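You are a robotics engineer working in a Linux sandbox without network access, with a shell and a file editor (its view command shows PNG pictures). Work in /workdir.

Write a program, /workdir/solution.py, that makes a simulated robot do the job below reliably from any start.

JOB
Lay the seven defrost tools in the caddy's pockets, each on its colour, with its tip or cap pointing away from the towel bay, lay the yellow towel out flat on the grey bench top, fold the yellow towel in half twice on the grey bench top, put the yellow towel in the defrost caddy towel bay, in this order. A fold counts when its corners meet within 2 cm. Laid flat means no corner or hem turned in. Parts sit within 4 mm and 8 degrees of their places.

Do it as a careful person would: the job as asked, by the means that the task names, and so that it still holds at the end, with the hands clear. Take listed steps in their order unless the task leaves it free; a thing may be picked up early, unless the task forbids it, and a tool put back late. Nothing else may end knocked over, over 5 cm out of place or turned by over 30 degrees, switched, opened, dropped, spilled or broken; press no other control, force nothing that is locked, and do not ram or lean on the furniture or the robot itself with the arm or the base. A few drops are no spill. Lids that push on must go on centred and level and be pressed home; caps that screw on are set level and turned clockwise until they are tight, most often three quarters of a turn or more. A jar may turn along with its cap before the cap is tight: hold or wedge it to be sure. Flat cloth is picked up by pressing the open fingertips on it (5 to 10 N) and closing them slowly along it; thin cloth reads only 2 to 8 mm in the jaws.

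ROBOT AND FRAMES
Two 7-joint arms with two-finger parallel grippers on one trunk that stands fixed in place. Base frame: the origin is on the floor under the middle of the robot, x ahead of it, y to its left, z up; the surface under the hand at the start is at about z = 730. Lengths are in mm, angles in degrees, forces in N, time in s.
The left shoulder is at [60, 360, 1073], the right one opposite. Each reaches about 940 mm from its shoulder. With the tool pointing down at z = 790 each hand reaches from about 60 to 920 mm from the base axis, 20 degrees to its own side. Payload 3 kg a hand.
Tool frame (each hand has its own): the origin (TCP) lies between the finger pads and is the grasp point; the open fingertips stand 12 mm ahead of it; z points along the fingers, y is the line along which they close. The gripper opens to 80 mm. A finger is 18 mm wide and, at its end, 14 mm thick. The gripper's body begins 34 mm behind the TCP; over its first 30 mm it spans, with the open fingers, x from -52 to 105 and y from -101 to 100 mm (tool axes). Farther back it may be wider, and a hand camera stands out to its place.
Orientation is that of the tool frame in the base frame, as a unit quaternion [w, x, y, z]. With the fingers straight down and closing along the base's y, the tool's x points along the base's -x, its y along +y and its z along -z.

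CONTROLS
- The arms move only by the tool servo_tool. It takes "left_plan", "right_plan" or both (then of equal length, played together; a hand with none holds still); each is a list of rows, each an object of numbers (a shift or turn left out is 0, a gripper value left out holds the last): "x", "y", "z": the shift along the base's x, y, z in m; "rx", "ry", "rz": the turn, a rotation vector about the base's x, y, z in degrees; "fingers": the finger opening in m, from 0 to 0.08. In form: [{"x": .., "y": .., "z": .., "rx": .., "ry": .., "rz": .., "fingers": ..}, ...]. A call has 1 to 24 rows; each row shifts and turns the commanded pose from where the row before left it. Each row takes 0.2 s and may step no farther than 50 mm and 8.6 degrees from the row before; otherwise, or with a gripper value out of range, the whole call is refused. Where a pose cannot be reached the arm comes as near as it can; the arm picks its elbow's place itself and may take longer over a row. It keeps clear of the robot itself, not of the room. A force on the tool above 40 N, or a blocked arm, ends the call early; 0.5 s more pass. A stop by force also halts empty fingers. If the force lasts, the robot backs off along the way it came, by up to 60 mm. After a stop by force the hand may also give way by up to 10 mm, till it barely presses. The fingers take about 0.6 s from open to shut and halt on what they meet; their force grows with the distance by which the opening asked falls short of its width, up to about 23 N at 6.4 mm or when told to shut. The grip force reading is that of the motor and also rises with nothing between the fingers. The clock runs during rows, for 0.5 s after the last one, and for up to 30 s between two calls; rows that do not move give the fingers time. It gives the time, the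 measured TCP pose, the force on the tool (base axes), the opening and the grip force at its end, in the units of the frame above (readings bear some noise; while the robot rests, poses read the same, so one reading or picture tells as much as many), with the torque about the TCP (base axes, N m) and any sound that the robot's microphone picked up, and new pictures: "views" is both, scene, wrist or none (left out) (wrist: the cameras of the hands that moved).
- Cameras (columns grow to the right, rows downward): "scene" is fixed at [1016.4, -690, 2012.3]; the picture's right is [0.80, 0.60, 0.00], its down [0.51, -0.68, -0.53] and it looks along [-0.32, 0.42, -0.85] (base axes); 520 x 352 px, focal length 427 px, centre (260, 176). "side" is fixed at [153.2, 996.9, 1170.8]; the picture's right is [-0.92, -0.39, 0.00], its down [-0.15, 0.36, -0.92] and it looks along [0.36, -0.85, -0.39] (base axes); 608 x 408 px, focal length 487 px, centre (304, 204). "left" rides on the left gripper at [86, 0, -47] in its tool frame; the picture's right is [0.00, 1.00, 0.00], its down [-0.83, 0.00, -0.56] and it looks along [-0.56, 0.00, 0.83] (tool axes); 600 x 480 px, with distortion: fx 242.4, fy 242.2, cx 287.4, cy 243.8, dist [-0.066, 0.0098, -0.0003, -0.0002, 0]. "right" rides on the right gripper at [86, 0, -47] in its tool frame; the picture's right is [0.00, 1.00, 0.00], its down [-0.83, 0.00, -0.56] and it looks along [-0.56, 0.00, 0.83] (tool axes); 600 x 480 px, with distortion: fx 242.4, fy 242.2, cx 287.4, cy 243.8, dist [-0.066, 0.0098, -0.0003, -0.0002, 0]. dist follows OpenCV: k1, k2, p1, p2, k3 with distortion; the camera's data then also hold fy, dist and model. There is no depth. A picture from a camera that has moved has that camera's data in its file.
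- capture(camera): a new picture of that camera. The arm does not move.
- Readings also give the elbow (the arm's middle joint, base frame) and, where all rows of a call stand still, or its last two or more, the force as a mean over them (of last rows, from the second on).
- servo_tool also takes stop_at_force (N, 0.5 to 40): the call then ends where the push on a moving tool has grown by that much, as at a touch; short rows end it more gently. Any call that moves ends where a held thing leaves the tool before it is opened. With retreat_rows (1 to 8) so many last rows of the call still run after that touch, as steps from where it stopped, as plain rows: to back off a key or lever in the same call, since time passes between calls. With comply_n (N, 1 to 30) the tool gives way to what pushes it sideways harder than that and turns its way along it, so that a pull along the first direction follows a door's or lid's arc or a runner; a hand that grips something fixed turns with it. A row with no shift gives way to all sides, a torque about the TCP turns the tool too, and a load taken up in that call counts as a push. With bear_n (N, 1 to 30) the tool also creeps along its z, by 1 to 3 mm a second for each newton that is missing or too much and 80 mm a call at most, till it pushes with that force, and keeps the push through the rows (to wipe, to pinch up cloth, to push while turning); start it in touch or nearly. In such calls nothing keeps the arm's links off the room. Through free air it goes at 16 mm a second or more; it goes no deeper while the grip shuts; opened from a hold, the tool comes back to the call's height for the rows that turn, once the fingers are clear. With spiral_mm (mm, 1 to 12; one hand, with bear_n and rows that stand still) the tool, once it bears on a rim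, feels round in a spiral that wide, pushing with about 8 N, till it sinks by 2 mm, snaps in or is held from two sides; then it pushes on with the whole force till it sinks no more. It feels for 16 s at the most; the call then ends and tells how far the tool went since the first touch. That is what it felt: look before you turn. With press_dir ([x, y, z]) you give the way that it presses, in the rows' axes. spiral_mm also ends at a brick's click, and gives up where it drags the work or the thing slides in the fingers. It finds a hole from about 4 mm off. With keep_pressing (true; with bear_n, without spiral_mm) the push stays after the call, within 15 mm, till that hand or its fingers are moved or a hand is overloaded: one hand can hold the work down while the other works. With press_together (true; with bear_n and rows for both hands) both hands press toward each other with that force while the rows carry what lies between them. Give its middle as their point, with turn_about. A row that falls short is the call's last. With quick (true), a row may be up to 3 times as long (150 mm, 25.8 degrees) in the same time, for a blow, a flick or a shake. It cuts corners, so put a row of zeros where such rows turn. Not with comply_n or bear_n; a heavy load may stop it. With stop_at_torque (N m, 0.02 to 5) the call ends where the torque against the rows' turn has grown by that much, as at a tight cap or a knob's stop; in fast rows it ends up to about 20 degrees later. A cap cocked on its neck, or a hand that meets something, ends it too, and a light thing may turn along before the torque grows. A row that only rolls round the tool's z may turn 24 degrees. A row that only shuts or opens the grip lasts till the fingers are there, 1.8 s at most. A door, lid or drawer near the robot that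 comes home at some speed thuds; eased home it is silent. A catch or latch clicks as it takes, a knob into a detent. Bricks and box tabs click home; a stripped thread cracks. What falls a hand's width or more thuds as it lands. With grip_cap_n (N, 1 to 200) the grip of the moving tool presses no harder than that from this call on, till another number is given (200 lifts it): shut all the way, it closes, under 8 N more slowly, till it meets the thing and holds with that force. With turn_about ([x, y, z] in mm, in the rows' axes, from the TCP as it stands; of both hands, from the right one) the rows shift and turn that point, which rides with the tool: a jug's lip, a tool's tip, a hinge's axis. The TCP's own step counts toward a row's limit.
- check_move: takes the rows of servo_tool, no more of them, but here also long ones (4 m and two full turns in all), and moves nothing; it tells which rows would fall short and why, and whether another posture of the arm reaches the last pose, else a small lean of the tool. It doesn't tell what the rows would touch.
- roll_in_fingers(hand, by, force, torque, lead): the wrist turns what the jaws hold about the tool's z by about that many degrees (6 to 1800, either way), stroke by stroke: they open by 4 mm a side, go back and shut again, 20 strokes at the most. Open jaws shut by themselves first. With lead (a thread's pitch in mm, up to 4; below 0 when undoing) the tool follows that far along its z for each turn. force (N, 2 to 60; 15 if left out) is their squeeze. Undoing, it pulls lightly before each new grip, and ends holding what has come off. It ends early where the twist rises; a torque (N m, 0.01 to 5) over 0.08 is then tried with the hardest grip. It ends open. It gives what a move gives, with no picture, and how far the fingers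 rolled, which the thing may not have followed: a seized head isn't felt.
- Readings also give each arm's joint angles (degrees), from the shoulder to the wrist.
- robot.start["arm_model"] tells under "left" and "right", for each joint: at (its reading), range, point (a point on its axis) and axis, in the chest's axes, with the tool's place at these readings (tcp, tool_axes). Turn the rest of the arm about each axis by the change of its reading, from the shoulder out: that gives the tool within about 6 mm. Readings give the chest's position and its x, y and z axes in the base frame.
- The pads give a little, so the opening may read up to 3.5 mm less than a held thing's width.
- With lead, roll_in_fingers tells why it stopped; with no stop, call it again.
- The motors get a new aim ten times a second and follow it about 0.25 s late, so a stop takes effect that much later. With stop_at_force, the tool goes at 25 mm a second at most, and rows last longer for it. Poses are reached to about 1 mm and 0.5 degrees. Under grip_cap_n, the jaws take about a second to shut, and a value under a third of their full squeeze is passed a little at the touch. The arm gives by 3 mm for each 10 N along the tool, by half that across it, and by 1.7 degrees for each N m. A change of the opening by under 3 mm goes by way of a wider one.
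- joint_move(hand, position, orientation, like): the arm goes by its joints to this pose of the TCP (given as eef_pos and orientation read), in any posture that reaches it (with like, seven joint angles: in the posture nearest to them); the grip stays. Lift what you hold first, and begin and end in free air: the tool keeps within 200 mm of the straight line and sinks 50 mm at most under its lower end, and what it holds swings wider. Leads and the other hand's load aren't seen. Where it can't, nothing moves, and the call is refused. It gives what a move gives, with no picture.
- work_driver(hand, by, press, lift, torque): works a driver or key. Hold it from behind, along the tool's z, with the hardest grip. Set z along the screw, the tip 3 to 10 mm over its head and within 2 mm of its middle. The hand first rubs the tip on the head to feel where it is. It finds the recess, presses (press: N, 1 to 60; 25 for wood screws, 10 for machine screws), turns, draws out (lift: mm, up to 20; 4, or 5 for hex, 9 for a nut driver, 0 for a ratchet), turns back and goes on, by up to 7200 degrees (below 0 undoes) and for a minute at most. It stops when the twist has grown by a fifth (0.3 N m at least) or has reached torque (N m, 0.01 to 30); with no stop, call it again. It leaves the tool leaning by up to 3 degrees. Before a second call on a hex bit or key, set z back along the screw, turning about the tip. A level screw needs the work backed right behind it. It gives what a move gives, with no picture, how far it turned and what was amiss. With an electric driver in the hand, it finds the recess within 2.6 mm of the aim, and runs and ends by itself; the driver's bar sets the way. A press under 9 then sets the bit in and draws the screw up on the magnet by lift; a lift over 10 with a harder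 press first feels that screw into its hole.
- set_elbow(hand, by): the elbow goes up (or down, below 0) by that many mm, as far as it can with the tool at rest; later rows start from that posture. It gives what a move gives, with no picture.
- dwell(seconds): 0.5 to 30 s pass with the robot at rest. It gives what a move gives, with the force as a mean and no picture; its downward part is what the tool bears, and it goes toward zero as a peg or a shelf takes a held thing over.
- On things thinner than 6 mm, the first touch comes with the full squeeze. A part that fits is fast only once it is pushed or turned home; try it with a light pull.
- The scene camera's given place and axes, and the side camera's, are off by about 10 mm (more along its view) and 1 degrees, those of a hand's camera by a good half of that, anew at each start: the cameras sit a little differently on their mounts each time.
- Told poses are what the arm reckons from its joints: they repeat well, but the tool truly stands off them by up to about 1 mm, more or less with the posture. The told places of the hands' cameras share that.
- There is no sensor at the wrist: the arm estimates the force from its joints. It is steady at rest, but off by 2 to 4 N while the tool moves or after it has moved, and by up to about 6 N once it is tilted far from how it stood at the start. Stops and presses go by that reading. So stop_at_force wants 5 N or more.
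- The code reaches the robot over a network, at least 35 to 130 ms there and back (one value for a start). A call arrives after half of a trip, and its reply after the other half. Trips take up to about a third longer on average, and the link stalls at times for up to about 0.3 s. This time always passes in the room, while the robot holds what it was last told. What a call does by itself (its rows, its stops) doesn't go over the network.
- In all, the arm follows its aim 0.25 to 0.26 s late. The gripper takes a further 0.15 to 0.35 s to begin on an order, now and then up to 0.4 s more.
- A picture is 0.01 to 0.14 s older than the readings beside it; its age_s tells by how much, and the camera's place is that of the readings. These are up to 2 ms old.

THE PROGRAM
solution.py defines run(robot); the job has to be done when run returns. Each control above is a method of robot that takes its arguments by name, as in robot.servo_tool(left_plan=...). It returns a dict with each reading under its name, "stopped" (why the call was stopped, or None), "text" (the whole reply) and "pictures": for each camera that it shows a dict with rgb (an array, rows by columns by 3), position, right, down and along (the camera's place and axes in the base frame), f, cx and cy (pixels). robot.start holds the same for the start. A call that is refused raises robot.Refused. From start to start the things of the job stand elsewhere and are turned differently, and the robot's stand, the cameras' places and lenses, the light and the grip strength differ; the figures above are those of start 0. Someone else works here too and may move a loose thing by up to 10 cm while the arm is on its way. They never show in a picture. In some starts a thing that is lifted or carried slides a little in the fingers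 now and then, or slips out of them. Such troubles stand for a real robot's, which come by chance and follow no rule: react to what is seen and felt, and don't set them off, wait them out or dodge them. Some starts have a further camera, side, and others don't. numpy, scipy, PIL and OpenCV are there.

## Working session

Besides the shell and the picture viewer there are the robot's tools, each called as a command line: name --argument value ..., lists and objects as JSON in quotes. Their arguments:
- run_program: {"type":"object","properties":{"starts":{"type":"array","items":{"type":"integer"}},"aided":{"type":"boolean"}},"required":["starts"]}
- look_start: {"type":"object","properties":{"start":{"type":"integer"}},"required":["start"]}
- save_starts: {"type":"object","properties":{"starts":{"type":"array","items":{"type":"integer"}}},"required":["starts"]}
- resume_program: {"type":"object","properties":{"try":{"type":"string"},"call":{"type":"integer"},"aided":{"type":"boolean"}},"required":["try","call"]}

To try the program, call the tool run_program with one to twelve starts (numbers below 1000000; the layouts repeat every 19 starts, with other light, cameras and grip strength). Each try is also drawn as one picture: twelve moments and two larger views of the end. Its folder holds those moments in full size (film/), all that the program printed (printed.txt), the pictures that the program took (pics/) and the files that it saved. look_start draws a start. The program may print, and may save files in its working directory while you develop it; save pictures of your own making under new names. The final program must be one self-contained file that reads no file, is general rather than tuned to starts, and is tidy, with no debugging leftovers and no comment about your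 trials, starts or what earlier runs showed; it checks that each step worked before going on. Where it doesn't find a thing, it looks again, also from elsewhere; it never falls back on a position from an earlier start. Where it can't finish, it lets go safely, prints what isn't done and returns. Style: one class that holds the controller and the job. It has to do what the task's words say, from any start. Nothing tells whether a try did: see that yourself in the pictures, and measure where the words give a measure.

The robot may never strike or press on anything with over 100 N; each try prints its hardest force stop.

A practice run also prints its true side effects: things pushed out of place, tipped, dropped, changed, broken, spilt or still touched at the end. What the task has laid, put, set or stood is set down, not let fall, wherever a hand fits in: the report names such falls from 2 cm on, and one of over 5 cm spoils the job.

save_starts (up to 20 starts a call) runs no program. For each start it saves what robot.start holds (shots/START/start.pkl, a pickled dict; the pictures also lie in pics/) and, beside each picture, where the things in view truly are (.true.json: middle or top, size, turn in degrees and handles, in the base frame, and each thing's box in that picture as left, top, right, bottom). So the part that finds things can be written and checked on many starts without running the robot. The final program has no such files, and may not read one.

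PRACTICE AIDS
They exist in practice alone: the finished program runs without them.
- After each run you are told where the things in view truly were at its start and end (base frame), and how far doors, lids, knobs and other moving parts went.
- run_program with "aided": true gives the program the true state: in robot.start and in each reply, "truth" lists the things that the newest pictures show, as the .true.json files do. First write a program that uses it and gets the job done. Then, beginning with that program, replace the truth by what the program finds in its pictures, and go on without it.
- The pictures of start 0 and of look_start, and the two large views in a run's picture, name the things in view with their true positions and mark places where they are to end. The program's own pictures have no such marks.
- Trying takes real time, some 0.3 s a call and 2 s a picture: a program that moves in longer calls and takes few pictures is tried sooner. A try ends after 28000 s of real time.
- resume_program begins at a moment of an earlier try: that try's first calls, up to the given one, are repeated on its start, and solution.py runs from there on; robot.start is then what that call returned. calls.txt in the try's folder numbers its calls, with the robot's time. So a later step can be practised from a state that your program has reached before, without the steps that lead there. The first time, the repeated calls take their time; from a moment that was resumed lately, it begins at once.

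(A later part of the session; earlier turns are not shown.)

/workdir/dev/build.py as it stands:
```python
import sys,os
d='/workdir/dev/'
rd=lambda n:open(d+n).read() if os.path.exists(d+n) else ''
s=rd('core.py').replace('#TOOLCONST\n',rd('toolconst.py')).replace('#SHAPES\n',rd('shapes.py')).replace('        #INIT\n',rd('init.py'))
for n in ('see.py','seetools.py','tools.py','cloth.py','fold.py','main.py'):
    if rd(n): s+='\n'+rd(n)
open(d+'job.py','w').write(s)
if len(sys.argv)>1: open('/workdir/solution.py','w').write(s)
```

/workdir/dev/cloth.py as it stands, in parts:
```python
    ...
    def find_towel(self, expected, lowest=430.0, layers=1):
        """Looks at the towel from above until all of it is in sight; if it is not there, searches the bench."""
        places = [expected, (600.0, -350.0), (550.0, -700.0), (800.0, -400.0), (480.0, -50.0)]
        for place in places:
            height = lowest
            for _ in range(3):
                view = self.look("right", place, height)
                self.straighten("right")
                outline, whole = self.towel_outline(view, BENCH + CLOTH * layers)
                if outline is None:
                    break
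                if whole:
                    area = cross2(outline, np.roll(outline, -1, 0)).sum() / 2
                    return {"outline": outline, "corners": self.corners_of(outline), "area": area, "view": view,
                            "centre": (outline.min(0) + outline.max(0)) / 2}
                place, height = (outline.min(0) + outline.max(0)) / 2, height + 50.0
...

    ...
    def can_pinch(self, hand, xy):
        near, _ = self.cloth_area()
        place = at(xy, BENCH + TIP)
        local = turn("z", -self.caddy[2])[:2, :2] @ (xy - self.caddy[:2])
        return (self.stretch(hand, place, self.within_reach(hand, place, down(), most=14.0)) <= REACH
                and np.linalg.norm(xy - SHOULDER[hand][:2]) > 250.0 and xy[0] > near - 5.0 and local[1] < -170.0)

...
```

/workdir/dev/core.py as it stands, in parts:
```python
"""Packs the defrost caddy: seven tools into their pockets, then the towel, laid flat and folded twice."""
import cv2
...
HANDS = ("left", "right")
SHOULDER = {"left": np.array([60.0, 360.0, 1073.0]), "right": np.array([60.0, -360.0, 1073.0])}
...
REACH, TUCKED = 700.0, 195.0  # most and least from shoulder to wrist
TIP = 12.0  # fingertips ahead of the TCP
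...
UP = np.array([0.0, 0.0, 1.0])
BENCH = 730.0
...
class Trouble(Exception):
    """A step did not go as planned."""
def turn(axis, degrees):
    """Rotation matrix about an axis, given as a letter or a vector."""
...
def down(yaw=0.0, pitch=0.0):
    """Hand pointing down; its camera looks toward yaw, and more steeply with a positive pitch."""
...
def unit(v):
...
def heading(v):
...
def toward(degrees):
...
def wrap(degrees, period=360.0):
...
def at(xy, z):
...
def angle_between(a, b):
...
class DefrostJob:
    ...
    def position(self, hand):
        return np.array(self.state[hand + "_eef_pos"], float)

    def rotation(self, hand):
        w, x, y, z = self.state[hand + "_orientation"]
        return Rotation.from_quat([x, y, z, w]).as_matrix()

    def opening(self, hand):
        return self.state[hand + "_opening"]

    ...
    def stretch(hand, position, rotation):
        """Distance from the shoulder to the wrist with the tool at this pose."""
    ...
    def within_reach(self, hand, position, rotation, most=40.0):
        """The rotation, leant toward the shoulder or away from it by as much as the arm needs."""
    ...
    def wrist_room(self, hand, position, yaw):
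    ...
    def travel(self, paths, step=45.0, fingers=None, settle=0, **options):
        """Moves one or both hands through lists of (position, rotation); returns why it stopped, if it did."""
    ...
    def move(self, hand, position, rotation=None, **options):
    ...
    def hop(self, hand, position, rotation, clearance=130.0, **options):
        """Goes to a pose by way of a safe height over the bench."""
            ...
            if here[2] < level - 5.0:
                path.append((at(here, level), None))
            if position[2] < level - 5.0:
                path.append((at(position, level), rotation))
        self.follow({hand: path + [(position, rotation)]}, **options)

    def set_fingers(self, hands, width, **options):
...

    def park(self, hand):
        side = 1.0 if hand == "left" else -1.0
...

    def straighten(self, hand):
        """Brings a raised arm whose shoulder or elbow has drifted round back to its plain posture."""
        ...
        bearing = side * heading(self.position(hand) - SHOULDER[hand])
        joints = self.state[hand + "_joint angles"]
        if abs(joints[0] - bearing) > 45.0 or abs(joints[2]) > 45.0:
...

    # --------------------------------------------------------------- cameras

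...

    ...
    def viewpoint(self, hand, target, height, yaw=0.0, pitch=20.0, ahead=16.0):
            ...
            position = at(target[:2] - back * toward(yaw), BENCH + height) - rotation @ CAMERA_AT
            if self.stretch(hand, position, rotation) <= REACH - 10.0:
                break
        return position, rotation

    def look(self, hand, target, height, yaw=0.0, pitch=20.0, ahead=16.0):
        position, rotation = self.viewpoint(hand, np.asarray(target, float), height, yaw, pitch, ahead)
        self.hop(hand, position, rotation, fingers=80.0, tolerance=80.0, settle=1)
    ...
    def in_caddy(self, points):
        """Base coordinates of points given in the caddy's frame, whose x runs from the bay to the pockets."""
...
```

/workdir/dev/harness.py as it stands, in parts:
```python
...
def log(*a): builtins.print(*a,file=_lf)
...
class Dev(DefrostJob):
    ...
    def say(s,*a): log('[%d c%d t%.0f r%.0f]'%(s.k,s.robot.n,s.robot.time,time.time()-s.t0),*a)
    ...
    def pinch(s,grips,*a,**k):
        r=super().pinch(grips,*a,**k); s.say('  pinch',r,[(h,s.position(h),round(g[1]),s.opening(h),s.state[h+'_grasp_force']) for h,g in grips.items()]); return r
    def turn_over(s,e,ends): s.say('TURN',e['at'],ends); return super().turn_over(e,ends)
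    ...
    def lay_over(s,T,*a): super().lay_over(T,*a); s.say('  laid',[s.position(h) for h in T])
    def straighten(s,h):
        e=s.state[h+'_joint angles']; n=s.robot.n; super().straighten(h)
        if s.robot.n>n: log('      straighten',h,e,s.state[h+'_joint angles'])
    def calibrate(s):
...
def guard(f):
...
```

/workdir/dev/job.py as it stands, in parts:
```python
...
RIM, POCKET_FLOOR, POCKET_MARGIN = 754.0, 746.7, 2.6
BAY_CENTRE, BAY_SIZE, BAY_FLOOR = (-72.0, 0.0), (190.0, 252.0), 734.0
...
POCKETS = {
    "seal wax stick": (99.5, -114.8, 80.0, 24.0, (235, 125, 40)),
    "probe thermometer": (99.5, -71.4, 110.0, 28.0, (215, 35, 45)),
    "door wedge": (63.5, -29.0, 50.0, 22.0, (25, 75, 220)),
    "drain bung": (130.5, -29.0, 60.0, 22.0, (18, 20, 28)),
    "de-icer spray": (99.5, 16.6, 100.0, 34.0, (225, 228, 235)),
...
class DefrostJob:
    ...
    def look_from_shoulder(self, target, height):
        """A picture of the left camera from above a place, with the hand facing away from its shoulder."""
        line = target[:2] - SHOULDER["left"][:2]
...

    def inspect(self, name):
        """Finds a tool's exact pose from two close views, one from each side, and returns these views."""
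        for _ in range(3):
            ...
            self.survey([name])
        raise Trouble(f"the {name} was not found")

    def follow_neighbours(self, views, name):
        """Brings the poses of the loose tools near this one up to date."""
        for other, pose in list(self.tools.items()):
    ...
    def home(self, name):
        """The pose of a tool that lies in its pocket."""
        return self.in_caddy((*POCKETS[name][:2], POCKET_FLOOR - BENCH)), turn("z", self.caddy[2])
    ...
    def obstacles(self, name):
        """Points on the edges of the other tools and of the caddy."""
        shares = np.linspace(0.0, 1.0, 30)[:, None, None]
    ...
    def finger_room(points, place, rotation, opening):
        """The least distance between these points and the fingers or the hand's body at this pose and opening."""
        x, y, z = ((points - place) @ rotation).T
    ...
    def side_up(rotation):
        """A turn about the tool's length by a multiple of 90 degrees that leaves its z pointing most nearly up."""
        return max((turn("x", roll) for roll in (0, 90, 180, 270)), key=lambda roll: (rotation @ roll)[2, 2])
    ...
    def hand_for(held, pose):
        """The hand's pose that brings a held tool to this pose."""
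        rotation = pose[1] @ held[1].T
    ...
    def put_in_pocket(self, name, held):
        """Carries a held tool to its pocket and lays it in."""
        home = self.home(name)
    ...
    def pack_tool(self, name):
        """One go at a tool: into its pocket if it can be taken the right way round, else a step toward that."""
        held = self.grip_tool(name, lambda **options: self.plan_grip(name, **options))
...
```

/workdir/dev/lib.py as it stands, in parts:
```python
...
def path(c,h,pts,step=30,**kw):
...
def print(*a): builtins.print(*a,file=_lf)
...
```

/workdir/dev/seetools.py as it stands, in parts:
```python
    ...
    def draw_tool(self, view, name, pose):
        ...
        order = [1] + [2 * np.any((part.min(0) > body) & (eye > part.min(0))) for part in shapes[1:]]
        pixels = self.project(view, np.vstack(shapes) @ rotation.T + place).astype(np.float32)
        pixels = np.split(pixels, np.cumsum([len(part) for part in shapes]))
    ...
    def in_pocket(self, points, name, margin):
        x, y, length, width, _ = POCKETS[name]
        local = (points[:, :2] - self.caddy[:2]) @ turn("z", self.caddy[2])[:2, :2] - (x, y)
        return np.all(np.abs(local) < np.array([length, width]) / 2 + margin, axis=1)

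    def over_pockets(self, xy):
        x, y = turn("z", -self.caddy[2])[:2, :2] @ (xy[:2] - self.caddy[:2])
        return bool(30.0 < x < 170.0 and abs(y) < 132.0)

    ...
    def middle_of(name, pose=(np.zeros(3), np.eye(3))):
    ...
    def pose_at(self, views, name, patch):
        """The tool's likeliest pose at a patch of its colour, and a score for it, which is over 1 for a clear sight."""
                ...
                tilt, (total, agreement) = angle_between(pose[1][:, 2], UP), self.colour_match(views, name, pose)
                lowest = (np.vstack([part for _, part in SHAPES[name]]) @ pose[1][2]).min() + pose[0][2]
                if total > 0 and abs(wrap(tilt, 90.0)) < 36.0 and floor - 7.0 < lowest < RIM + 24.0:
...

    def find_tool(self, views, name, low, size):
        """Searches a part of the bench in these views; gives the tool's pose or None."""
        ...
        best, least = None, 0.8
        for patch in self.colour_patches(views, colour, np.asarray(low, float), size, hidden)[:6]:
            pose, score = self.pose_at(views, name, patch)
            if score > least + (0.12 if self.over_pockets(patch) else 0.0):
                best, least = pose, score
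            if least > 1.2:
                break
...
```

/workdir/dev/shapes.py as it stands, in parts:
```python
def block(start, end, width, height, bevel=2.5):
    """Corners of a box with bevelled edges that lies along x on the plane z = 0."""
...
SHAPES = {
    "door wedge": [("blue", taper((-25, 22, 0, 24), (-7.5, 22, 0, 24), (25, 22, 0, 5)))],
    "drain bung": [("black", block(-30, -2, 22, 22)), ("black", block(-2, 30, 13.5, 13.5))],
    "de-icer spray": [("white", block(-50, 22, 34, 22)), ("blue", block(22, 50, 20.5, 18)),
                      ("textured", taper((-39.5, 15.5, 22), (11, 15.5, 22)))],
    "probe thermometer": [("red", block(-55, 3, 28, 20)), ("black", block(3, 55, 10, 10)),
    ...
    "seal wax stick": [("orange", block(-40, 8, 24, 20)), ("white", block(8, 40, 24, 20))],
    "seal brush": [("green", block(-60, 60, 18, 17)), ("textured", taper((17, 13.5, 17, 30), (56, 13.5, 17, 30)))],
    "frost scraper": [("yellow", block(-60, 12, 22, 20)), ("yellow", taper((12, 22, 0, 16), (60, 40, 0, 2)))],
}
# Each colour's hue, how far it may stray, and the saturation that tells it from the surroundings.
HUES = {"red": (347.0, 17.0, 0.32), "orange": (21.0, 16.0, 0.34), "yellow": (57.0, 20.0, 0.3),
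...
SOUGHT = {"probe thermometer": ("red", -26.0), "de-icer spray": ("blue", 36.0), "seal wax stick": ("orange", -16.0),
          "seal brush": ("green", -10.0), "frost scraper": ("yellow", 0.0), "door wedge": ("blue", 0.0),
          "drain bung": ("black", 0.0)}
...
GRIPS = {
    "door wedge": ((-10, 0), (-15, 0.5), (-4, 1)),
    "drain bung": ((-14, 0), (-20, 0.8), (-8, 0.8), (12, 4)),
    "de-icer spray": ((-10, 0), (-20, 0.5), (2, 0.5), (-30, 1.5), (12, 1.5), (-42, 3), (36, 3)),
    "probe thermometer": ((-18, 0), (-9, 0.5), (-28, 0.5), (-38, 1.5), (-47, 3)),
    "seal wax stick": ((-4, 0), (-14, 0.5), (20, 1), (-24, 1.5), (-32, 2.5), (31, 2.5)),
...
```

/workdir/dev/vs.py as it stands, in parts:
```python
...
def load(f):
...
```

View /workdir/dev/m1.png

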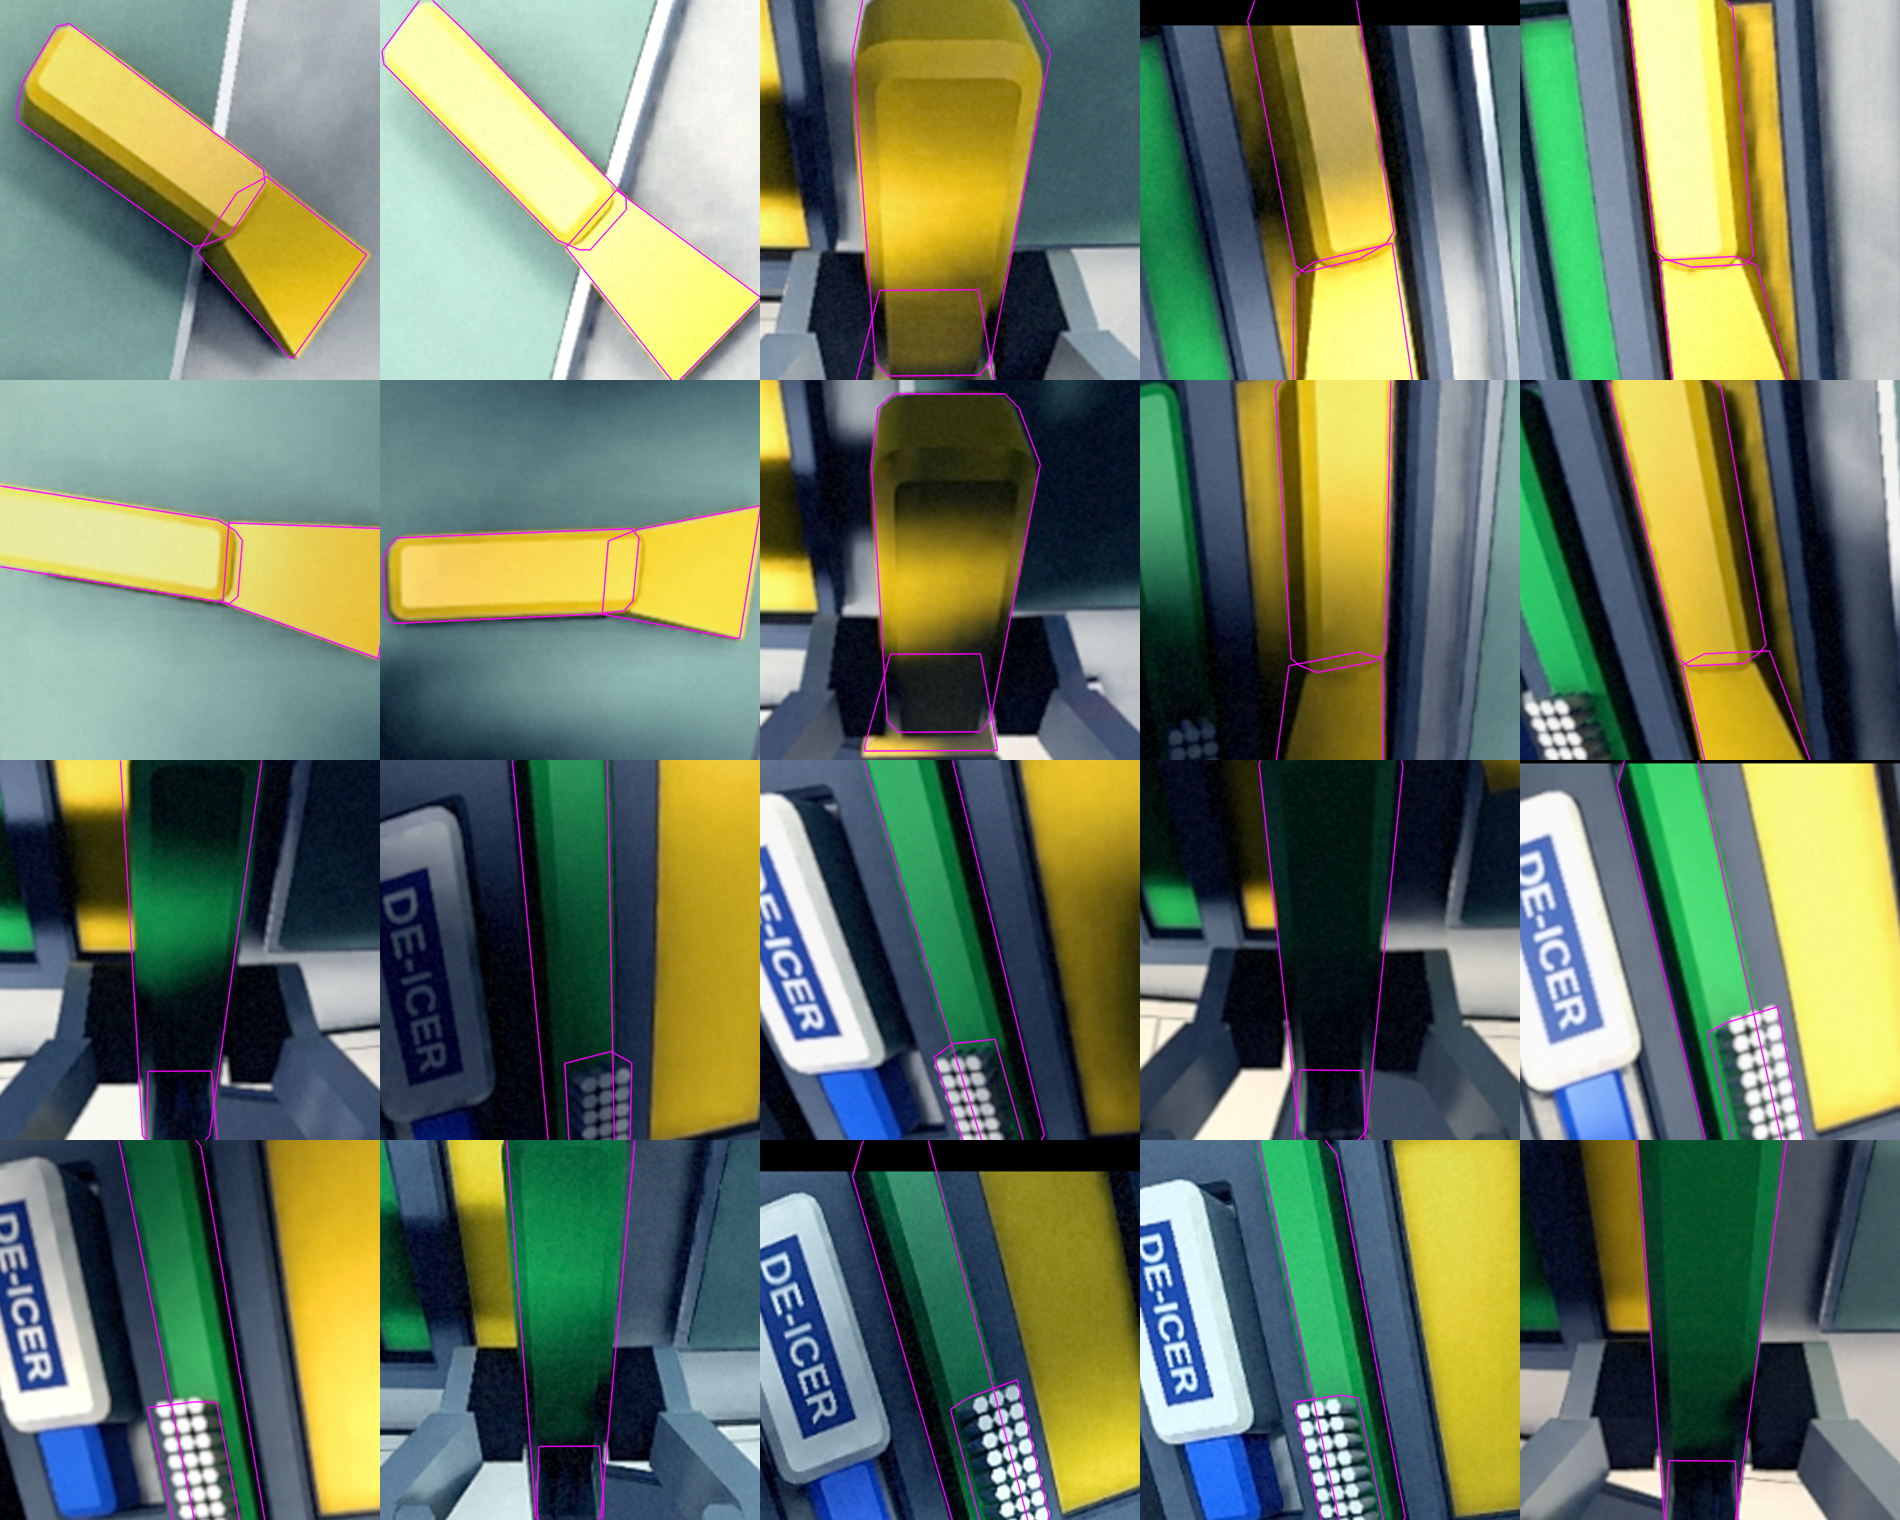

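```bash
cd /workdir/dev; cp tools.py tools_old.py; python3 - <<'E'
s=open('shapes.py').read().replace("block(-60, 60, 18, 17)","block(-60, 60, 18, 17.5)").replace("13.5, 17, 30","13.5, 17.5, 30")
s=s.replace("# Each colour's hue","CORNERS = {name: np.vstack([corners for _, corners in parts]) for name, parts in SHAPES.items()}\n# Each colour's hue")
open('shapes.py','w').write(s)
s=open('seetools.py').read()
s=s.replace("(np.vstack([part for _, part in SHAPES[name]]) @ pose[1][2]).min()","(CORNERS[name] @ pose[1][2]).min()").replace("np.vstack(shapes) @ rotation.T","CORNERS[name] @ rotation.T")
s=s.replace("def find_tool(self, views, name, low, size):","def find_tool(self, views, name, low, size, dismissed=()):")
s=s.replace('''hidden)[:6]:
            pose, score = self.pose_at(views, name, patch)
''','''hidden)[:6]:
            pose, score = self.pose_at(views, name, patch)
            if pose is None or any(np.linalg.norm(pose[0][:2] - place) < 25.0 for place in dismissed):
                continue
''')
s=s.replace('''    def over_pockets(self, xy):
        x, y = turn("z", -self.caddy[2])[:2, :2] @ (xy[:2] - self.caddy[:2])
''','''    def over_pockets(self, xy):
        x, y = self.from_caddy(xy[:2])
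''')
s=s.replace('''        local = (points[:, :2] - self.caddy[:2]) @ turn("z", self.caddy[2])[:2, :2] - (x, y)
        return np.all(np.abs(local) < ''','''        return np.all(np.abs(self.from_caddy(points[:, :2]) - (x, y)) < ''')
open('seetools.py','w').write(s)

s=open('core.py').read()
s=s.replace('''                path.append((at(here, level), None))''','''                path.append((at(here, level), self.within_reach(hand, at(here, level), self.rotation(hand))))''')
s=s.replace('''                path.append((at(position, level), rotation))''','''                path.append((at(position, level), self.within_reach(hand, at(position, level), rotation)))''')
a=s.index("    def park"); b=s.index("    # --------------------------------------------------------------- cameras")
s=s[:a]+'''    def bearing(self, hand):
        """The first joint's angle when the arm points straight at its hand."""
        return heading(self.position(hand) - SHOULDER[hand]) * (-1.0 if hand == "left" else 1.0)

    def has_drifted(self, hand):
        """Whether the arm's shoulder and elbow have wandered round from their plain posture."""
        joints = self.state[hand + "_joint angles"]
        return abs(joints[0] - self.bearing(hand)) > 50.0 or abs(joints[2]) > 50.0

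    def park(self, hand):
        """Raises a hand out of the way, with the arm in its plain posture."""
        place = np.array([420.0, 440.0 if hand == "left" else -440.0, 1040.0])
        if np.linalg.norm(self.position(hand) - place) > 20.0:
            self.hop(hand, place, down(0.0), clearance=220.0, tolerance=60.0)
        if self.has_drifted(hand):
            try:
                self.state = self.robot.joint_move(hand=hand, position=place.tolist(), orientation=[0.0, 0.0, 1.0, 0.0],
                                                   like=[self.bearing(hand), 0.0, 0.0, 110.0, 0.0, 70.0, self.bearing(hand)])
            except self.robot.Refused:
                self.state = self.robot.set_elbow(hand=hand, by=200.0)

'''+s[b:]
s=s.replace('''            if self.stretch(hand, position, rotation) <= REACH - 10.0:
                break
        return position, rotation

    def look(self, hand, target, height, yaw=0.0, pitch=20.0, ahead=16.0):
''','''            if self.stretch(hand, position, rotation) <= REACH - 10.0 and self.clears_leaflet(position, rotation):
                break
        return position, rotation

    def clears_leaflet(self, position, rotation):
        """Whether a hand at this pose keeps out of the space behind the caddy, where the leaflet stands."""
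        if self.caddy is None:
            return True
        body = [(x, y, z) for x, y in ((-50, -100), (-50, 100), (105, 0)) for z in (-34, -110)] + [(-65, 0, -200)]
        x, y, z = self.from_caddy(position + np.array(body) @ rotation.T).T
        return bool(np.all((x < 180.0 + 0.33 * z) | (z > 285.0) | (np.abs(y + 55.0) > 250.0)))

    def look(self, hand, target, height, yaw=0.0, pitch=20.0, ahead=16.0):
        if self.has_drifted(hand):
            self.park(hand)
''')
s=s.rstrip('\n')+'''

    def from_caddy(self, points):
        """The caddy's coordinates of points given in the base frame."""
        size = points.shape[-1]
        return (points - at(self.caddy, BENCH)[:size]) @ turn("z", self.caddy[2])[:size, :size]
'''
open('core.py','w').write(s)
s=open('cloth.py').read()
s=s.replace('''                self.straighten("right")\n''','')
s=s.replace('''        local = turn("z", -self.caddy[2])[:2, :2] @ (xy - self.caddy[:2])
''','').replace("and local[1] < -170.0","and self.from_caddy(xy)[1] < -170.0")
open('cloth.py','w').write(s)
s=open('harness.py').read()
s=s.replace('''    def straighten(s,h):
        e=s.state[h+'_joint angles']; n=s.robot.n; super().straighten(h)
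        if s.robot.n>n: log(''','''    def park(s,h):
        e=s.state[h+'_joint angles']; n=s.has_drifted(h); super().park(h)
        if n: log(''')
open('harness.py','w').write(s)
E
cat > tools.py <<'E'
    # ----------------------------------------------- keeping track of the tools

    def survey(self, names, dismissed=()):
        """Looks over the bench, first beside the caddy, till these tools are found elsewhere than at dismissed places."""
        for name in names:
            self.tools.pop(name, None)
        for side in (290.0, 0.0, 470.0, -290.0):
            views = [self.look("left", self.in_caddy((x, side + y)), 270.0, self.caddy[2], ahead=14.0)
                     for x, y in ((-120.0, -80.0), (50.0, -80.0), (50.0, 70.0), (-120.0, 70.0))]
            for name in SOUGHT:
                if name in names and name not in self.tools:
                    pose = self.find_tool(views, name, self.in_caddy((0.0, side)) - (290.0, 260.0), (600.0, 520.0), dismissed)
                    if pose is not None:
                        self.tools[name] = pose
            if all(name in self.tools for name in names):
                return

    def look_closely(self, target, height):
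        """A picture of the left camera from above a place, with the hand facing away from its shoulder."""
        line = target[:2] - SHOULDER["left"][:2]
        target = SHOULDER["left"][:2] + unit(line) * np.clip(np.linalg.norm(line), 235.0, 820.0)
        return self.look("left", target, height, heading(line), ahead=14.0)

    def inspect(self, name):
        """Finds a tool's exact pose from two close views, one from each side, and returns these views."""
        dismissed = []
        for height in (175.0, 175.0, 195.0, 215.0):
            if name in self.tools:
                place = self.tools[name][0][:2]
                aside = toward(heading(place - SHOULDER["left"][:2]) + 90.0) * 70.0
                aside *= 1.0 if aside @ (self.position("left")[:2] - place) > 0 else -1.0
                views = [self.look_closely(place + way * aside, height) for way in (1.0, -1.0)]
                pose = self.find_tool(views, name, place - 150.0, (300.0, 300.0))
                if pose is not None:
                    self.tools[name] = pose
                    self.follow_neighbours(views, name)
                    if np.linalg.norm(pose[0][:2] - place) < 45.0:
                        return views
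                    continue
                dismissed.append(place)
            self.survey([name], dismissed)
        raise Trouble(f"the {name} was not found")

    def follow_neighbours(self, views, name):
        """Brings the poses of the loose tools near this one up to date."""
        for other, pose in list(self.tools.items()):
            if other != name and np.linalg.norm(pose[0] - self.tools[name][0]) < 110.0 and not self.is_home(other):
                pose, share = self.fit_tool(views, other, pose)
                if share < 0.45:
                    pose = self.find_tool(views, other, self.tools[name][0][:2] - 150.0, (300.0, 300.0))
                self.tools[other] = pose or self.tools[other]

    def home(self, name):
        """The pose of a tool that lies in its pocket."""
        return self.in_caddy((*POCKETS[name][:2], POCKET_FLOOR - BENCH)), turn("z", self.caddy[2])

    def is_home(self, name):
        if name not in self.tools:
            return False
        pose, home = self.tools[name], self.home(name)
        x, y, z = (pose[0] - home[0]) @ home[1]
        return (np.hypot(x, y) < 4.2 and abs(z) < 3.4 and angle_between(pose[1][:, 0], home[1][:, 0]) < 5.0
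                and angle_between(pose[1][:, 2], UP) < 7.0)

    def check_pockets(self):
        """Looks along the row of pockets at how the tools lie that were put there; one that does not show counts as lost."""
        sides = (140.0, 47.0, -47.0, -140.0)
        views = [self.look("left", self.in_caddy((95.0, side)), 180.0, self.caddy[2], ahead=14.0) for side in sides]
        for name in filter(self.is_home, SHAPES):
            near = [view for view, side in zip(views, sides) if abs(side - POCKETS[name][1]) < 115.0]
            pose, share = self.fit_tool(near, name, self.home(name), (6.0, 4.0, 3.0, 2.0), (4.0, 4.0, 3.0, 4.0, 3.0, 3.0))
            self.tools[name] = pose if share > 0.33 else (pose[0] + 8.0 * UP, pose[1])

    # ------------------------------------------------------ gripping a tool

    def obstacles(self, name):
        """Points on the edges of the other tools and of the caddy."""
        shares = np.linspace(0.0, 1.0, 30)[:, None, None]
        rim = self.in_caddy([(x, y, RIM - BENCH) for x, y in ((-175, -135), (175, -135), (175, 135), (-175, 135))])
        fine = np.linspace(0.0, 1.0, 100)[:, None, None]
        points = [(rim * fine + np.roll(rim, 1, 0) * (1 - fine)).reshape(-1, 3)]
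        for other, (place, rotation) in self.tools.items():
            if other != name:
                for _, corners in SHAPES[other]:
                    first, second = np.triu_indices(len(corners), 1)
                    points.append((corners[first] * shares + corners[second] * (1 - shares)).reshape(-1, 3) @ rotation.T + place)
        points = np.vstack(points)
        return points[np.linalg.norm(points - self.tools[name][0], axis=1) < 190.0]

    @staticmethod
    def finger_room(points, place, rotation, opening):
        """The least distance between these points and the fingers or the hand's body at this pose and opening."""
        x, y, z = ((points - place) @ rotation).T
        outer = opening / 2 + 14.0 + 0.58 * np.clip(-1.0 - z, 0.0, 25.0)
        finger = np.max([np.abs(x) - 9.0, np.abs(y) - outer, opening / 2 - 4.0 - np.abs(y), 2.0 * (z - TIP)], axis=0)
        body = np.max([x - 105.0, -52.0 - x, np.abs(y) - 101.0, z + 34.0], axis=0)
        return float(np.minimum(finger, body).min(initial=50.0))

    @staticmethod
    def side_up(rotation):
        """A turn about the tool's length by a multiple of 90 degrees that leaves its z pointing most nearly up."""
        return max((turn("x", roll) for roll in (0, 90, 180, 270)), key=lambda roll: (rotation @ roll)[2, 2])

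    @staticmethod
    def grip_point(name, roll, along):
        """Where on a tool the fingertips meet, and its width there; with no place along it, it is gripped by its ends."""
        if along is None:
            return roll @ ((np.array([0.0, 0.0, 7.0]) @ roll) * (1, 1, 0) + ((CORNERS[name] @ roll)[:, 2].min() + 5.0) * UP), \
                np.ptp(CORNERS[name][:, 0])
        part = next(corners for _, corners in SHAPES[name] if corners[:, 0].min() <= along <= corners[:, 0].max()) @ roll
        low, high = part.min(0), part.max(0)
        return roll @ (along, (low[1] + high[1]) / 2, low[2] + 5.0), high[1] - low[1]

    def grip_choices(self, name, rotation):
        """The grips that bring a tool on, best first: the step that follows, the hand's yaw to the tool, its pitch, the places."""
        half = CORNERS[name][:, 0].max()
        plain = [(self.put_aside, yaw, 0.0, GRIPS[name]) for yaw in (0.0, 180.0)]
        if rotation[2, 2] > 0.7:
            return [(self.put_in_pocket, 0.0, 0.0, GRIPS[name]), plain[1]]
        if half > 32.0:
            return [(self.hand_over, 0.0, -10.0, [(11.0 - half, 0.0)])] + plain
        yaw = -90.0 if self.side_up(rotation)[2, 1] > 0.5 else 90.0
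        return [(self.tip_over, yaw, -12.0, [(None, 0.0)])] + plain

    def plan_grip(self, name, choice):
        """The roomiest grip of this kind on a tool."""
        _, yaw, pitch, places = choice
        place, rotation = self.tools[name]
        roll, points = self.side_up(rotation), self.obstacles(name)
        slope = np.degrees(np.arcsin(rotation[2, 0]))
        frame = rotation @ roll @ turn("y", slope - np.clip(slope, -14.0, 14.0))
        grips = []
        for along, cost in places:
            point, width = self.grip_point(name, roll, along)
            tips, hand = place + rotation @ point, frame @ down(yaw, pitch)
            for height in (TIP, TIP + 35.0):
                hand = self.within_reach("left", tips + height * UP, hand, most=20.0)
            for spare in (min(22.0, 80.0 - width), 16.0, 11.0, 7.0, 4.0):
                drop = (width / 2 + spare / 2 + 14.0) * abs(hand[2, 1]) + 9.0 * abs(hand[2, 0])
                tcp = at(tips, max(tips[2], BENCH + 2.0 + drop)) - TIP * hand[:, 2]
                room = min(self.finger_room(points, tcp, hand, width + spare), spare / 2 - 0.5)
                grips.append({"score": min(room, 5.0) + 0.1 * room - cost, "room": room, "pose": (tcp, hand), "point": point,
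                              "opening": width + spare, "width": width, "choice": choice})
        return max(grips, key=lambda grip: grip["score"])

    def choose_grip(self, name):
        """The best grip that the wrist can turn to and that has room for the fingers, or else the roomiest one."""
        grips = [self.plan_grip(name, choice) for choice in self.grip_choices(name, self.tools[name][1])]
        grips = [grip for grip in grips if self.wrist_room("left", grip["pose"][0], heading(-grip["pose"][1][:, 0])) > 0]
        return max(grips, key=lambda grip: min(grip["room"], 2.0) + (grip["choice"][0] != self.put_aside))

    def grip_tool(self, name, views):
        """Takes a tool that these views show with the left hand; returns the step that follows and its pose in the hand."""
        grip = self.choose_grip(name)
        place, rotation = grip["pose"]
        self.hop("left", place - 48.0 * rotation[:, 2], rotation, clearance=105.0, fingers=80.0, settle=1)
        view = self.photograph("left")
        pose, _ = self.fit_tool(views + [view], name, self.tools[name], (4.0, 3.0, 2.0))
        if self.fit_tool([view], name, pose, (3.0,), spread=(1.0,) * 6)[1] < 0.3:
            raise Trouble("it is not where it was seen")
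        self.tools[name] = pose
        grip = self.plan_grip(name, grip["choice"])
        place, rotation = grip["pose"]
        self.move("left", place - 31.0 * rotation[:, 2], rotation, fingers=grip["opening"], settle=3)
        if self.travel({"left": [(place, rotation)]}, step=5.0, stop_at_force=9.0):
            if np.linalg.norm(self.position("left") - place) > 9.0:
                raise Trouble("the fingers met something beside it")
            self.travel({"left": [(self.position("left") + 1.5 * UP, None)]})
        self.shut_on("left", grip["width"])
        held = self.squared_in_hand("left", pose, grip["point"])
        self.travel({"left": [(self.position("left") + 15.0 * UP, None)]}, step=8.0)
        return grip["choice"][0], held

    def shut_on(self, hand, width):
        self.set_fingers([hand], 0.0)
        if not -4.5 < self.opening(hand) - width < 2.5:
            raise Trouble("it was not gripped squarely")

    def squared_in_hand(self, hand, pose, point):
        """The pose, in the hand's frame, of a tool that the shut fingers have squared and centred at this point of it."""
        rotation = self.rotation(hand).T @ pose[1]
        across = max((sign * axis for axis in rotation.T for sign in (1, -1)), key=lambda axis: axis[1])
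        square = turn(np.cross(across, (0.0, 1.0, 0.0)), angle_between(across, (0.0, 1.0, 0.0)))
        middle = square @ self.rotation(hand).T @ (pose[0] + pose[1] @ point - self.position(hand)) * (1.0, 0.0, 1.0)
        return middle - square @ rotation @ point, square @ rotation

    def in_base(self, hand, held):
        """The pose of a held tool in the base frame."""
        return self.position(hand) + self.rotation(hand) @ held[0], self.rotation(hand) @ held[1]

    def see_in_hand(self, name, held):
        """The held tool's pose in the left hand as the camera sees it now."""
        if self.opening("left") < 5.0:
            raise Trouble("it slipped from the fingers")
        view = self.photograph("left")
        place, rotation = self.in_base("left", held)
        fits = [self.fit_tool([view], name, (place + shift * rotation[:, 0], rotation), (12.0, 8.0, 5.0, 3.0, 2.0),
                              spread=(6.0, 0.6, 1.5, 0.7, 2.5, 0.7)) for shift in (0.0, -8.0, 8.0)]
        pose, share = max(fits, key=lambda fit: fit[1] + 0.03 * (fit is fits[0]))
        return ((pose[0] - view["tcp"]) @ view["tool"], view["tool"].T @ pose[1]) if share > 0.3 else held

    # ------------------------------------------------------- placing a tool

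    @staticmethod
    def hand_for(held, pose):
        """The hand's pose that brings a held tool to this pose."""
        rotation = pose[1] @ held[1].T
        return pose[0] - rotation @ held[0], rotation

    def lower_and_release(self, hand, place, rotation, slack=5.0):
        """Lowers what the hand holds till it is there or touches, opens by the slack and rises."""
        self.move(hand, place + 12.0 * UP, rotation, step=22.0, settle=1)
        self.travel({hand: [(place, rotation)]}, step=4.0, stop_at_force=7.0)
        self.set_fingers([hand], min(self.opening(hand) + slack, 80.0))
        self.travel({hand: [(self.position(hand) - 24.0 * rotation[:, 2], None)]}, step=8.0)

    def put_in_pocket(self, name, held):
        """Carries a held tool to its pocket and lays it in."""
        home = self.home(name)
        place, rotation = self.hand_for(held, home)
        self.hop("left", place + home[1] @ (0.0, 60.0, 50.0), rotation, clearance=95.0, settle=1)
        place, rotation = self.hand_for(self.see_in_hand(name, held), home)
        lowest = (place + TIP * rotation[:, 2])[2] - 9.0 * abs(rotation[2, 0]) - 28.0 * abs(rotation[2, 1])
        place = place + max(0.5, RIM + 1.0 - lowest) * UP
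        self.move("left", place + 40.0 * UP, rotation)
        self.lower_and_release("left", place, rotation)
        self.tools[name] = home

    def set_down(self, hand, name, held, rotation, spot):
        """Sets a held tool down, turned like this, with its middle over a spot (x, y, height) of the caddy's frame."""
        spot = self.in_caddy(spot)
        pose = at(spot - rotation @ self.middle_of(name), spot[2] + 0.5 - (CORNERS[name] @ rotation[2]).min()), rotation
        place, rotation = self.hand_for(held, pose)
        self.hop(hand, place + 45.0 * UP, rotation, clearance=95.0)
        self.lower_and_release(hand, place, rotation, 16.0)
        self.tools[name] = pose

    def put_aside(self, name, held):
        """Sets a held tool down in the empty towel bay, turned so that the best grip can be had on it there."""
        bay, roll = self.in_caddy(BAY_CENTRE), self.side_up(self.in_base("left", held)[1])
        next_yaw, this_yaw = self.grip_choices(name, roll.T)[0][1], heading(-(roll.T @ held[1].T)[:, 0])
        yaw = max((0.0, -45.0, 45.0, -90.0, 90.0, -135.0, 135.0, 180.0),
                  key=lambda yaw: min(40.0, *(self.wrist_room("left", bay, yaw + hand) for hand in (this_yaw, next_yaw))))
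        self.set_down("left", name, held, turn("z", yaw) @ roll.T, (*BAY_CENTRE, BAY_FLOOR - BENCH))

    def tip_over(self, name, held):
        """Rights a short tool that is held by its ends: it is set down in the bay on an edge, well past its balance."""
        self.set_down("left", name, held, down(self.caddy[2], 44.0) @ held[1],
                      (BAY_CENTRE[0] - 15.0, BAY_CENTRE[1], BAY_FLOOR - BENCH))

    def hand_over(self, name, held):
        """Rights a long tool: the right hand takes its free end a quarter turn round and sets it down beside the caddy."""
        lean = 45.0 if (down(-90.0) @ held[1])[0, 2] < 0 else -45.0
        middle = self.in_caddy((-40.0, -170.0, 225.0))
        self.hop("left", *self.hand_for(held, (middle, turn("y", lean) @ down(-90.0, -10.0) @ held[1])), clearance=200.0, settle=1)
        pose = self.in_base("left", held)
        roll = self.side_up(turn("y", lean) @ pose[1])
        point, width = self.grip_point(name, roll, CORNERS[name][:, 0].max() - 11.0)
        rotation = pose[1] @ roll @ down(180.0, -10.0)
        place = pose[0] + pose[1] @ point - TIP * rotation[:, 2]
        try:
            self.move("right", place - 60.0 * rotation[:, 2] - (0.0, 70.0, 0.0), rotation, fingers=width + 24.0)
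            self.move("right", place - 45.0 * rotation[:, 2], rotation, step=25.0)
            self.move("right", place, rotation, step=8.0, stop_at_force=12.0, tolerance=5.0)
            self.shut_on("right", width)
        except Trouble:
            self.back_off("right")
            self.park("right")
            raise
        held = self.squared_in_hand("right", pose, point)
        self.back_off("left")
        self.park("left")
        self.set_down("right", name, held, turn("z", self.caddy[2] + 180.0) @ roll.T, (-70.0, -205.0, 0.0))
        self.park("right")

    def back_off(self, hand):
        """Opens a hand a little and draws it back the way that it points."""
        self.set_fingers([hand], min(self.opening(hand) + 20.0, 80.0))
        self.travel({hand: [(self.position(hand) - 50.0 * self.rotation(hand)[:, 2], None)]}, step=15.0)

    def holds_tool(self, hand):
        return self.opening(hand) > 5.0 and self.state[hand + "_grasp_force"] > 8.0

    def pack_tool(self, name):
        """One go at a tool: into its pocket if it can be taken the right way round, else a step toward that."""
        views = self.inspect(name)
        if self.is_home(name):
            return
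        step, held = self.grip_tool(name, views)
        try:
            step(name, held)
        except Trouble:
            if self.holds_tool("left"):
                self.put_aside(name, held)
            raise

    def hindrance(self, name):
        """Ranks the loose tools: first one in the bay, then those that can go straight to their pockets."""
        if name not in self.tools:
            return 3
        if np.all(np.abs(self.from_caddy(self.tools[name][0][:2]) - BAY_CENTRE) < np.array(BAY_SIZE) / 2):
            return -1
        return 2 * (self.tools[name][1][2, 2] < 0.7) + (self.choose_grip(name)["room"] < 3.0)

    def pack_tools(self):
        """Lays all tools in their pockets and checks them there."""
        self.survey(SHAPES)
        goes, checked = dict.fromkeys(SHAPES, 0), False
        while True:
            loose = [name for name in SHAPES if not self.is_home(name) and goes[name] < 8]
            if loose:
                name = min(loose, key=lambda name: self.hindrance(name) + 5 * (goes[name] > 4))
                goes[name] += 1
                try:
                    self.pack_tool(name)
                except Trouble as trouble:
                    print(f"With the {name}: {trouble}.")
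                    self.free_hands()
            elif checked:
                return
            else:
                self.check_pockets()
            checked = not loose

    def free_hands(self):
        """Opens the hands a little where they are, and lifts them clear."""
        for hand in HANDS:
            place = self.position(hand)
            if place[2] < BENCH + 60.0:
                self.set_fingers([hand], min(self.opening(hand) + 8.0, 80.0))
                self.travel({hand: [(at(place, BENCH + 60.0), None)]}, step=10.0)
        self.park("right")
E
cat > e5.py <<'E'
from harness import *
def rpy(R): return Rotation.from_matrix(R).as_euler('ZYX',degrees=True)
class Tool(Dev):
    def err(s,n,pose=None):
        pose=pose or s.tools.get(n); t=s.robot.truth.get(n)
        if pose is None or t is None: return 'NONE'
        c=pose[0]+pose[1][:,2]*t['size'][2]/2; y=rpy(pose[1])
        bad=np.linalg.norm(c-t['centre'])>6 or t['tilt']<60 and abs(wrap(y[0]-t['yaw']-90))>8 or abs(angle_between(pose[1][:,2],UP)-t['tilt'])>12
        return '%s %s dyaw %.1f pitch %.0f roll %.0f (T%d)'%('BAD' if bad else 'err',c-t['centre'],wrap(y[0]-t['yaw']-90),y[1],y[2],t['tilt'])
    def survey(s,names,*a):
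        s.tag='survey'; super().survey(names,*a)
        for n in names: s.say('  survey',n,s.err(n))
    def inspect(s,n):
        s.tag='ins '+n; v=super().inspect(n); s.say('  inspect',n,s.err(n),'%.2f'%s.fit_tool(v,n,s.tools[n],(2.,))[1]); s.tag='hover '+n; return v
    def plan_grip(s,*a): s.g=super().plan_grip(*a); return s.g
    def grip_tool(s,n,v):
        st,h=super().grip_tool(n,v); s.say('  grip',st.__name__,s.err(n),'room %.1f open %.0f got %.1f F %.0f'%(s.g['room'],s.g['opening'],s.opening('left'),s.state['left_grasp_force']),h[0],rpy(np.diag([-1,1,-1.])@h[1])); return st,h
    def see_in_hand(s,n,held):
        s.tag='held '+n; h=super().see_in_hand(n,held)
        s.say('  held','KEPT' if h is held else '',h[0]-held[0],rpy(held[1].T@h[1]),s.err(n,s.in_base('left',h)),s.opening('left')); return h
    def check_pockets(s):
        s.tag='check'; super().check_pockets(); b=s.robot.truth['defrost caddy towel bay']['top']
        for n in SHAPES:
            t=s.robot.truth[n]; s.say('  POCKET',n,s.is_home(n),s.err(n),'true',np.array(t['centre'])-(b[0]+72+POCKETS[n][0],b[1]+POCKETS[n][1],746+t['size'][2]/2),t['yaw']+90)
    def pack_tool(s,n):
        s.goes=getattr(s,'goes',0)+1
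        if s.goes>s.maxgoes: raise KeyboardInterrupt
        s.say('GO',n); super().pack_tool(n)
def go(robot,most=13):
    j=Tool(robot); j.maxgoes=most
    def f():
        j.calibrate()
        try: j.pack_tools()
        except KeyboardInterrupt: pass
        j.say('DONE',[n for n in SHAPES if not j.is_home(n)])
    guard(f)
E
python3 build.py; cd ..; cat > dev/t20.py <<'E'
"""dry run of the tool handling with a kinematic stand-in"""
import sys,pickle,glob; sys.path.insert(0,'/workdir/dev')
from bench import *
class Fake:
    Refused=KeyError
    def __init__(s):
        s.p={'left':np.array([420,440,1040.]),'right':np.array([420,-440,1040.])}; s.R={h:down() for h in HANDS}; s.o={h:80. for h in HANDS}; s.start=s.rep(); s.lo=1e9; s.st=[]
    def rep(s):
        d={'stopped':None}
        for h in HANDS:
            q=Rotation.from_matrix(s.R[h]).as_quat(); d.update({h+'_eef_pos':s.p[h].tolist(),h+'_orientation':[q[3],*q[:3]],h+'_opening':s.o[h],h+'_grasp_force':20,h+'_joint angles':[0]*7})
        return d
    def servo_tool(s,**k):
        for h in HANDS:
            for r in k.get(h+'_plan',[]):
                s.p[h]=s.p[h]+1000*np.array([r.get(a,0) for a in 'xyz']); s.R[h]=Rotation.from_rotvec([r.get('r'+a,0) for a in 'xyz'],degrees=True).as_matrix()@s.R[h]; s.o[h]=1000*r.get('fingers',s.o[h]/1000)
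                s.lo=min(s.lo,(s.p[h]+np.array([(x,y,-34) for x in(-52,105) for y in(-101,101)])@s.R[h].T)[:,2].min()); s.st.append(DefrostJob.stretch(h,s.p[h],s.R[h]))
        return s.rep()
class D(DefrostJob):
    def has_drifted(s,h): return False
    def survey(s,*a): pass
    def inspect(s,n):
        p,R=s.tools[n]
        if 25<angle_between(R[:,2],UP)<45: R=turn('z',heading(R[:,0])); s.tools[n]=(at(p,734),R)
        return []
    def photograph(s,h): return {}
    def fit_tool(s,v,n,p,*a,**k): return p,1
    def see_in_hand(s,n,h): return h
    def shut_on(s,h,w): s.robot.o[h]=w; s.state=s.robot.rep()
    def grip_tool(s,n,v):
        g=s.choose_grip(n); st,h=super().grip_tool(n,v)
        if st!=s.put_in_pocket or g['room']<4 or abs(g['pose'][1][2,1])>.1: print('   ',n,st.__name__,'room %.1f'%g['room'],g['pose'][0],rpy(g['pose'][1]@np.diag([-1,1,-1])))
        return st,h
    def set_down(s,h,n,*a): super().set_down(h,n,*a); print('      down',h,s.tools[n][0],rpy(s.tools[n][1]),rpy(s.rotation(h)@np.diag([-1,1,-1])))
import json
for st in range(19):
    T={}
    for f in glob.glob('shots/%d/**/*.true.json'%st,recursive=True):
        d=json.load(open(f)); T.update({t['name']:t for t in (d if isinstance(d,list) else d['things'])})
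    j=D(Fake()); b=T['defrost caddy']['centre']; j.caddy=np.array([b[0],b[1],0.]); print(st,j.caddy,[n for n in SHAPES if n not in T])
    for n in SHAPES:
        if n in T:
            t=T[n]; R=turn('z',t['yaw']+90)@turn('x',90 if t['tilt']>60 else 0); j.tools[n]=(np.array(t['centre'])-R[:,2]*t['size'][2]/2,R)
        else: j.tools[n]=j.home(n)
    j.pack_tools(); print('    lowest body %.0f'%j.robot.lo,'stretch %.0f %.0f'%(min(j.robot.st),max(j.robot.st)))
E
ls shots | head -30; python3 dev/t20.py 2>&1 | tail -90
```

```text
0
1
10
11
12
13
14
15
16
17
18
2
3
4
5
6
7
8
9
0 [535. 170.   0.] []
    seal brush hand_over room 10.5 [343.6 450.4 746.8] [-103.  -10.   -0.]
      down right [465.  -35.  730.5] [180.   0.   0.] [ -0. -10.   0.]
    lowest body 762 stretch 226 669
1 [535. 170.   0.] []
    lowest body 781 stretch 198 669
2 [535. 170.   0.] []
    seal wax stick put_aside room 10.5 [638.7 483.5 755. ] [-22.   0.   0.]
      down left [463.  170.  734.5] [0. 0. 0.] [-180.    0.    0.]
    lowest body 781 stretch 242 669
3 [635. 170.   0.] []
    lowest body 781 stretch 344 677
4 [635. 170.   0.] []
    lowest body 781 stretch 303 677
5 [535. 170.   0.] []
    lowest body 781 stretch 198 669
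6 [485. 170.   0.] []
    drain bung put_in_pocket room 5.9 [274.3 352.5 753.7] [68.7  5.4 15.1]
    seal wax stick put_aside room 10.5 [628.  377.4 755. ] [-41.   0.   0.]
      down left [413.  170.  734.5] [0. 0. 0.] [-180.    0.    0.]
    door wedge tip_over room 3.7 [526.  318.5 746.7] [-38. -12.   0.]
      down left [404.7 170.  740.7] [-90.   0.  34.] [ 0. 44.  0.]
    lowest body 740 stretch 196 624
7 [485. 120.   0.] []
    lowest body 767 stretch 195 648
8 [535. 170.   0.] []
    lowest body 781 stretch 271 669
9 [585. 220.   0.] []
    lowest body 781 stretch 309 667
Traceback (most recent call last):
  File "/workdir/dev/t20.py", line 40, in <module>
    j=D(Fake()); b=T['defrost caddy']['centre']; j.caddy=np.array([b[0],b[1],0.]); print(st,j.caddy,[n for n in SHAPES if n not in T])
                   ~^^^^^^^^^^^^^^^^^
KeyError: 'defrost caddy'
```

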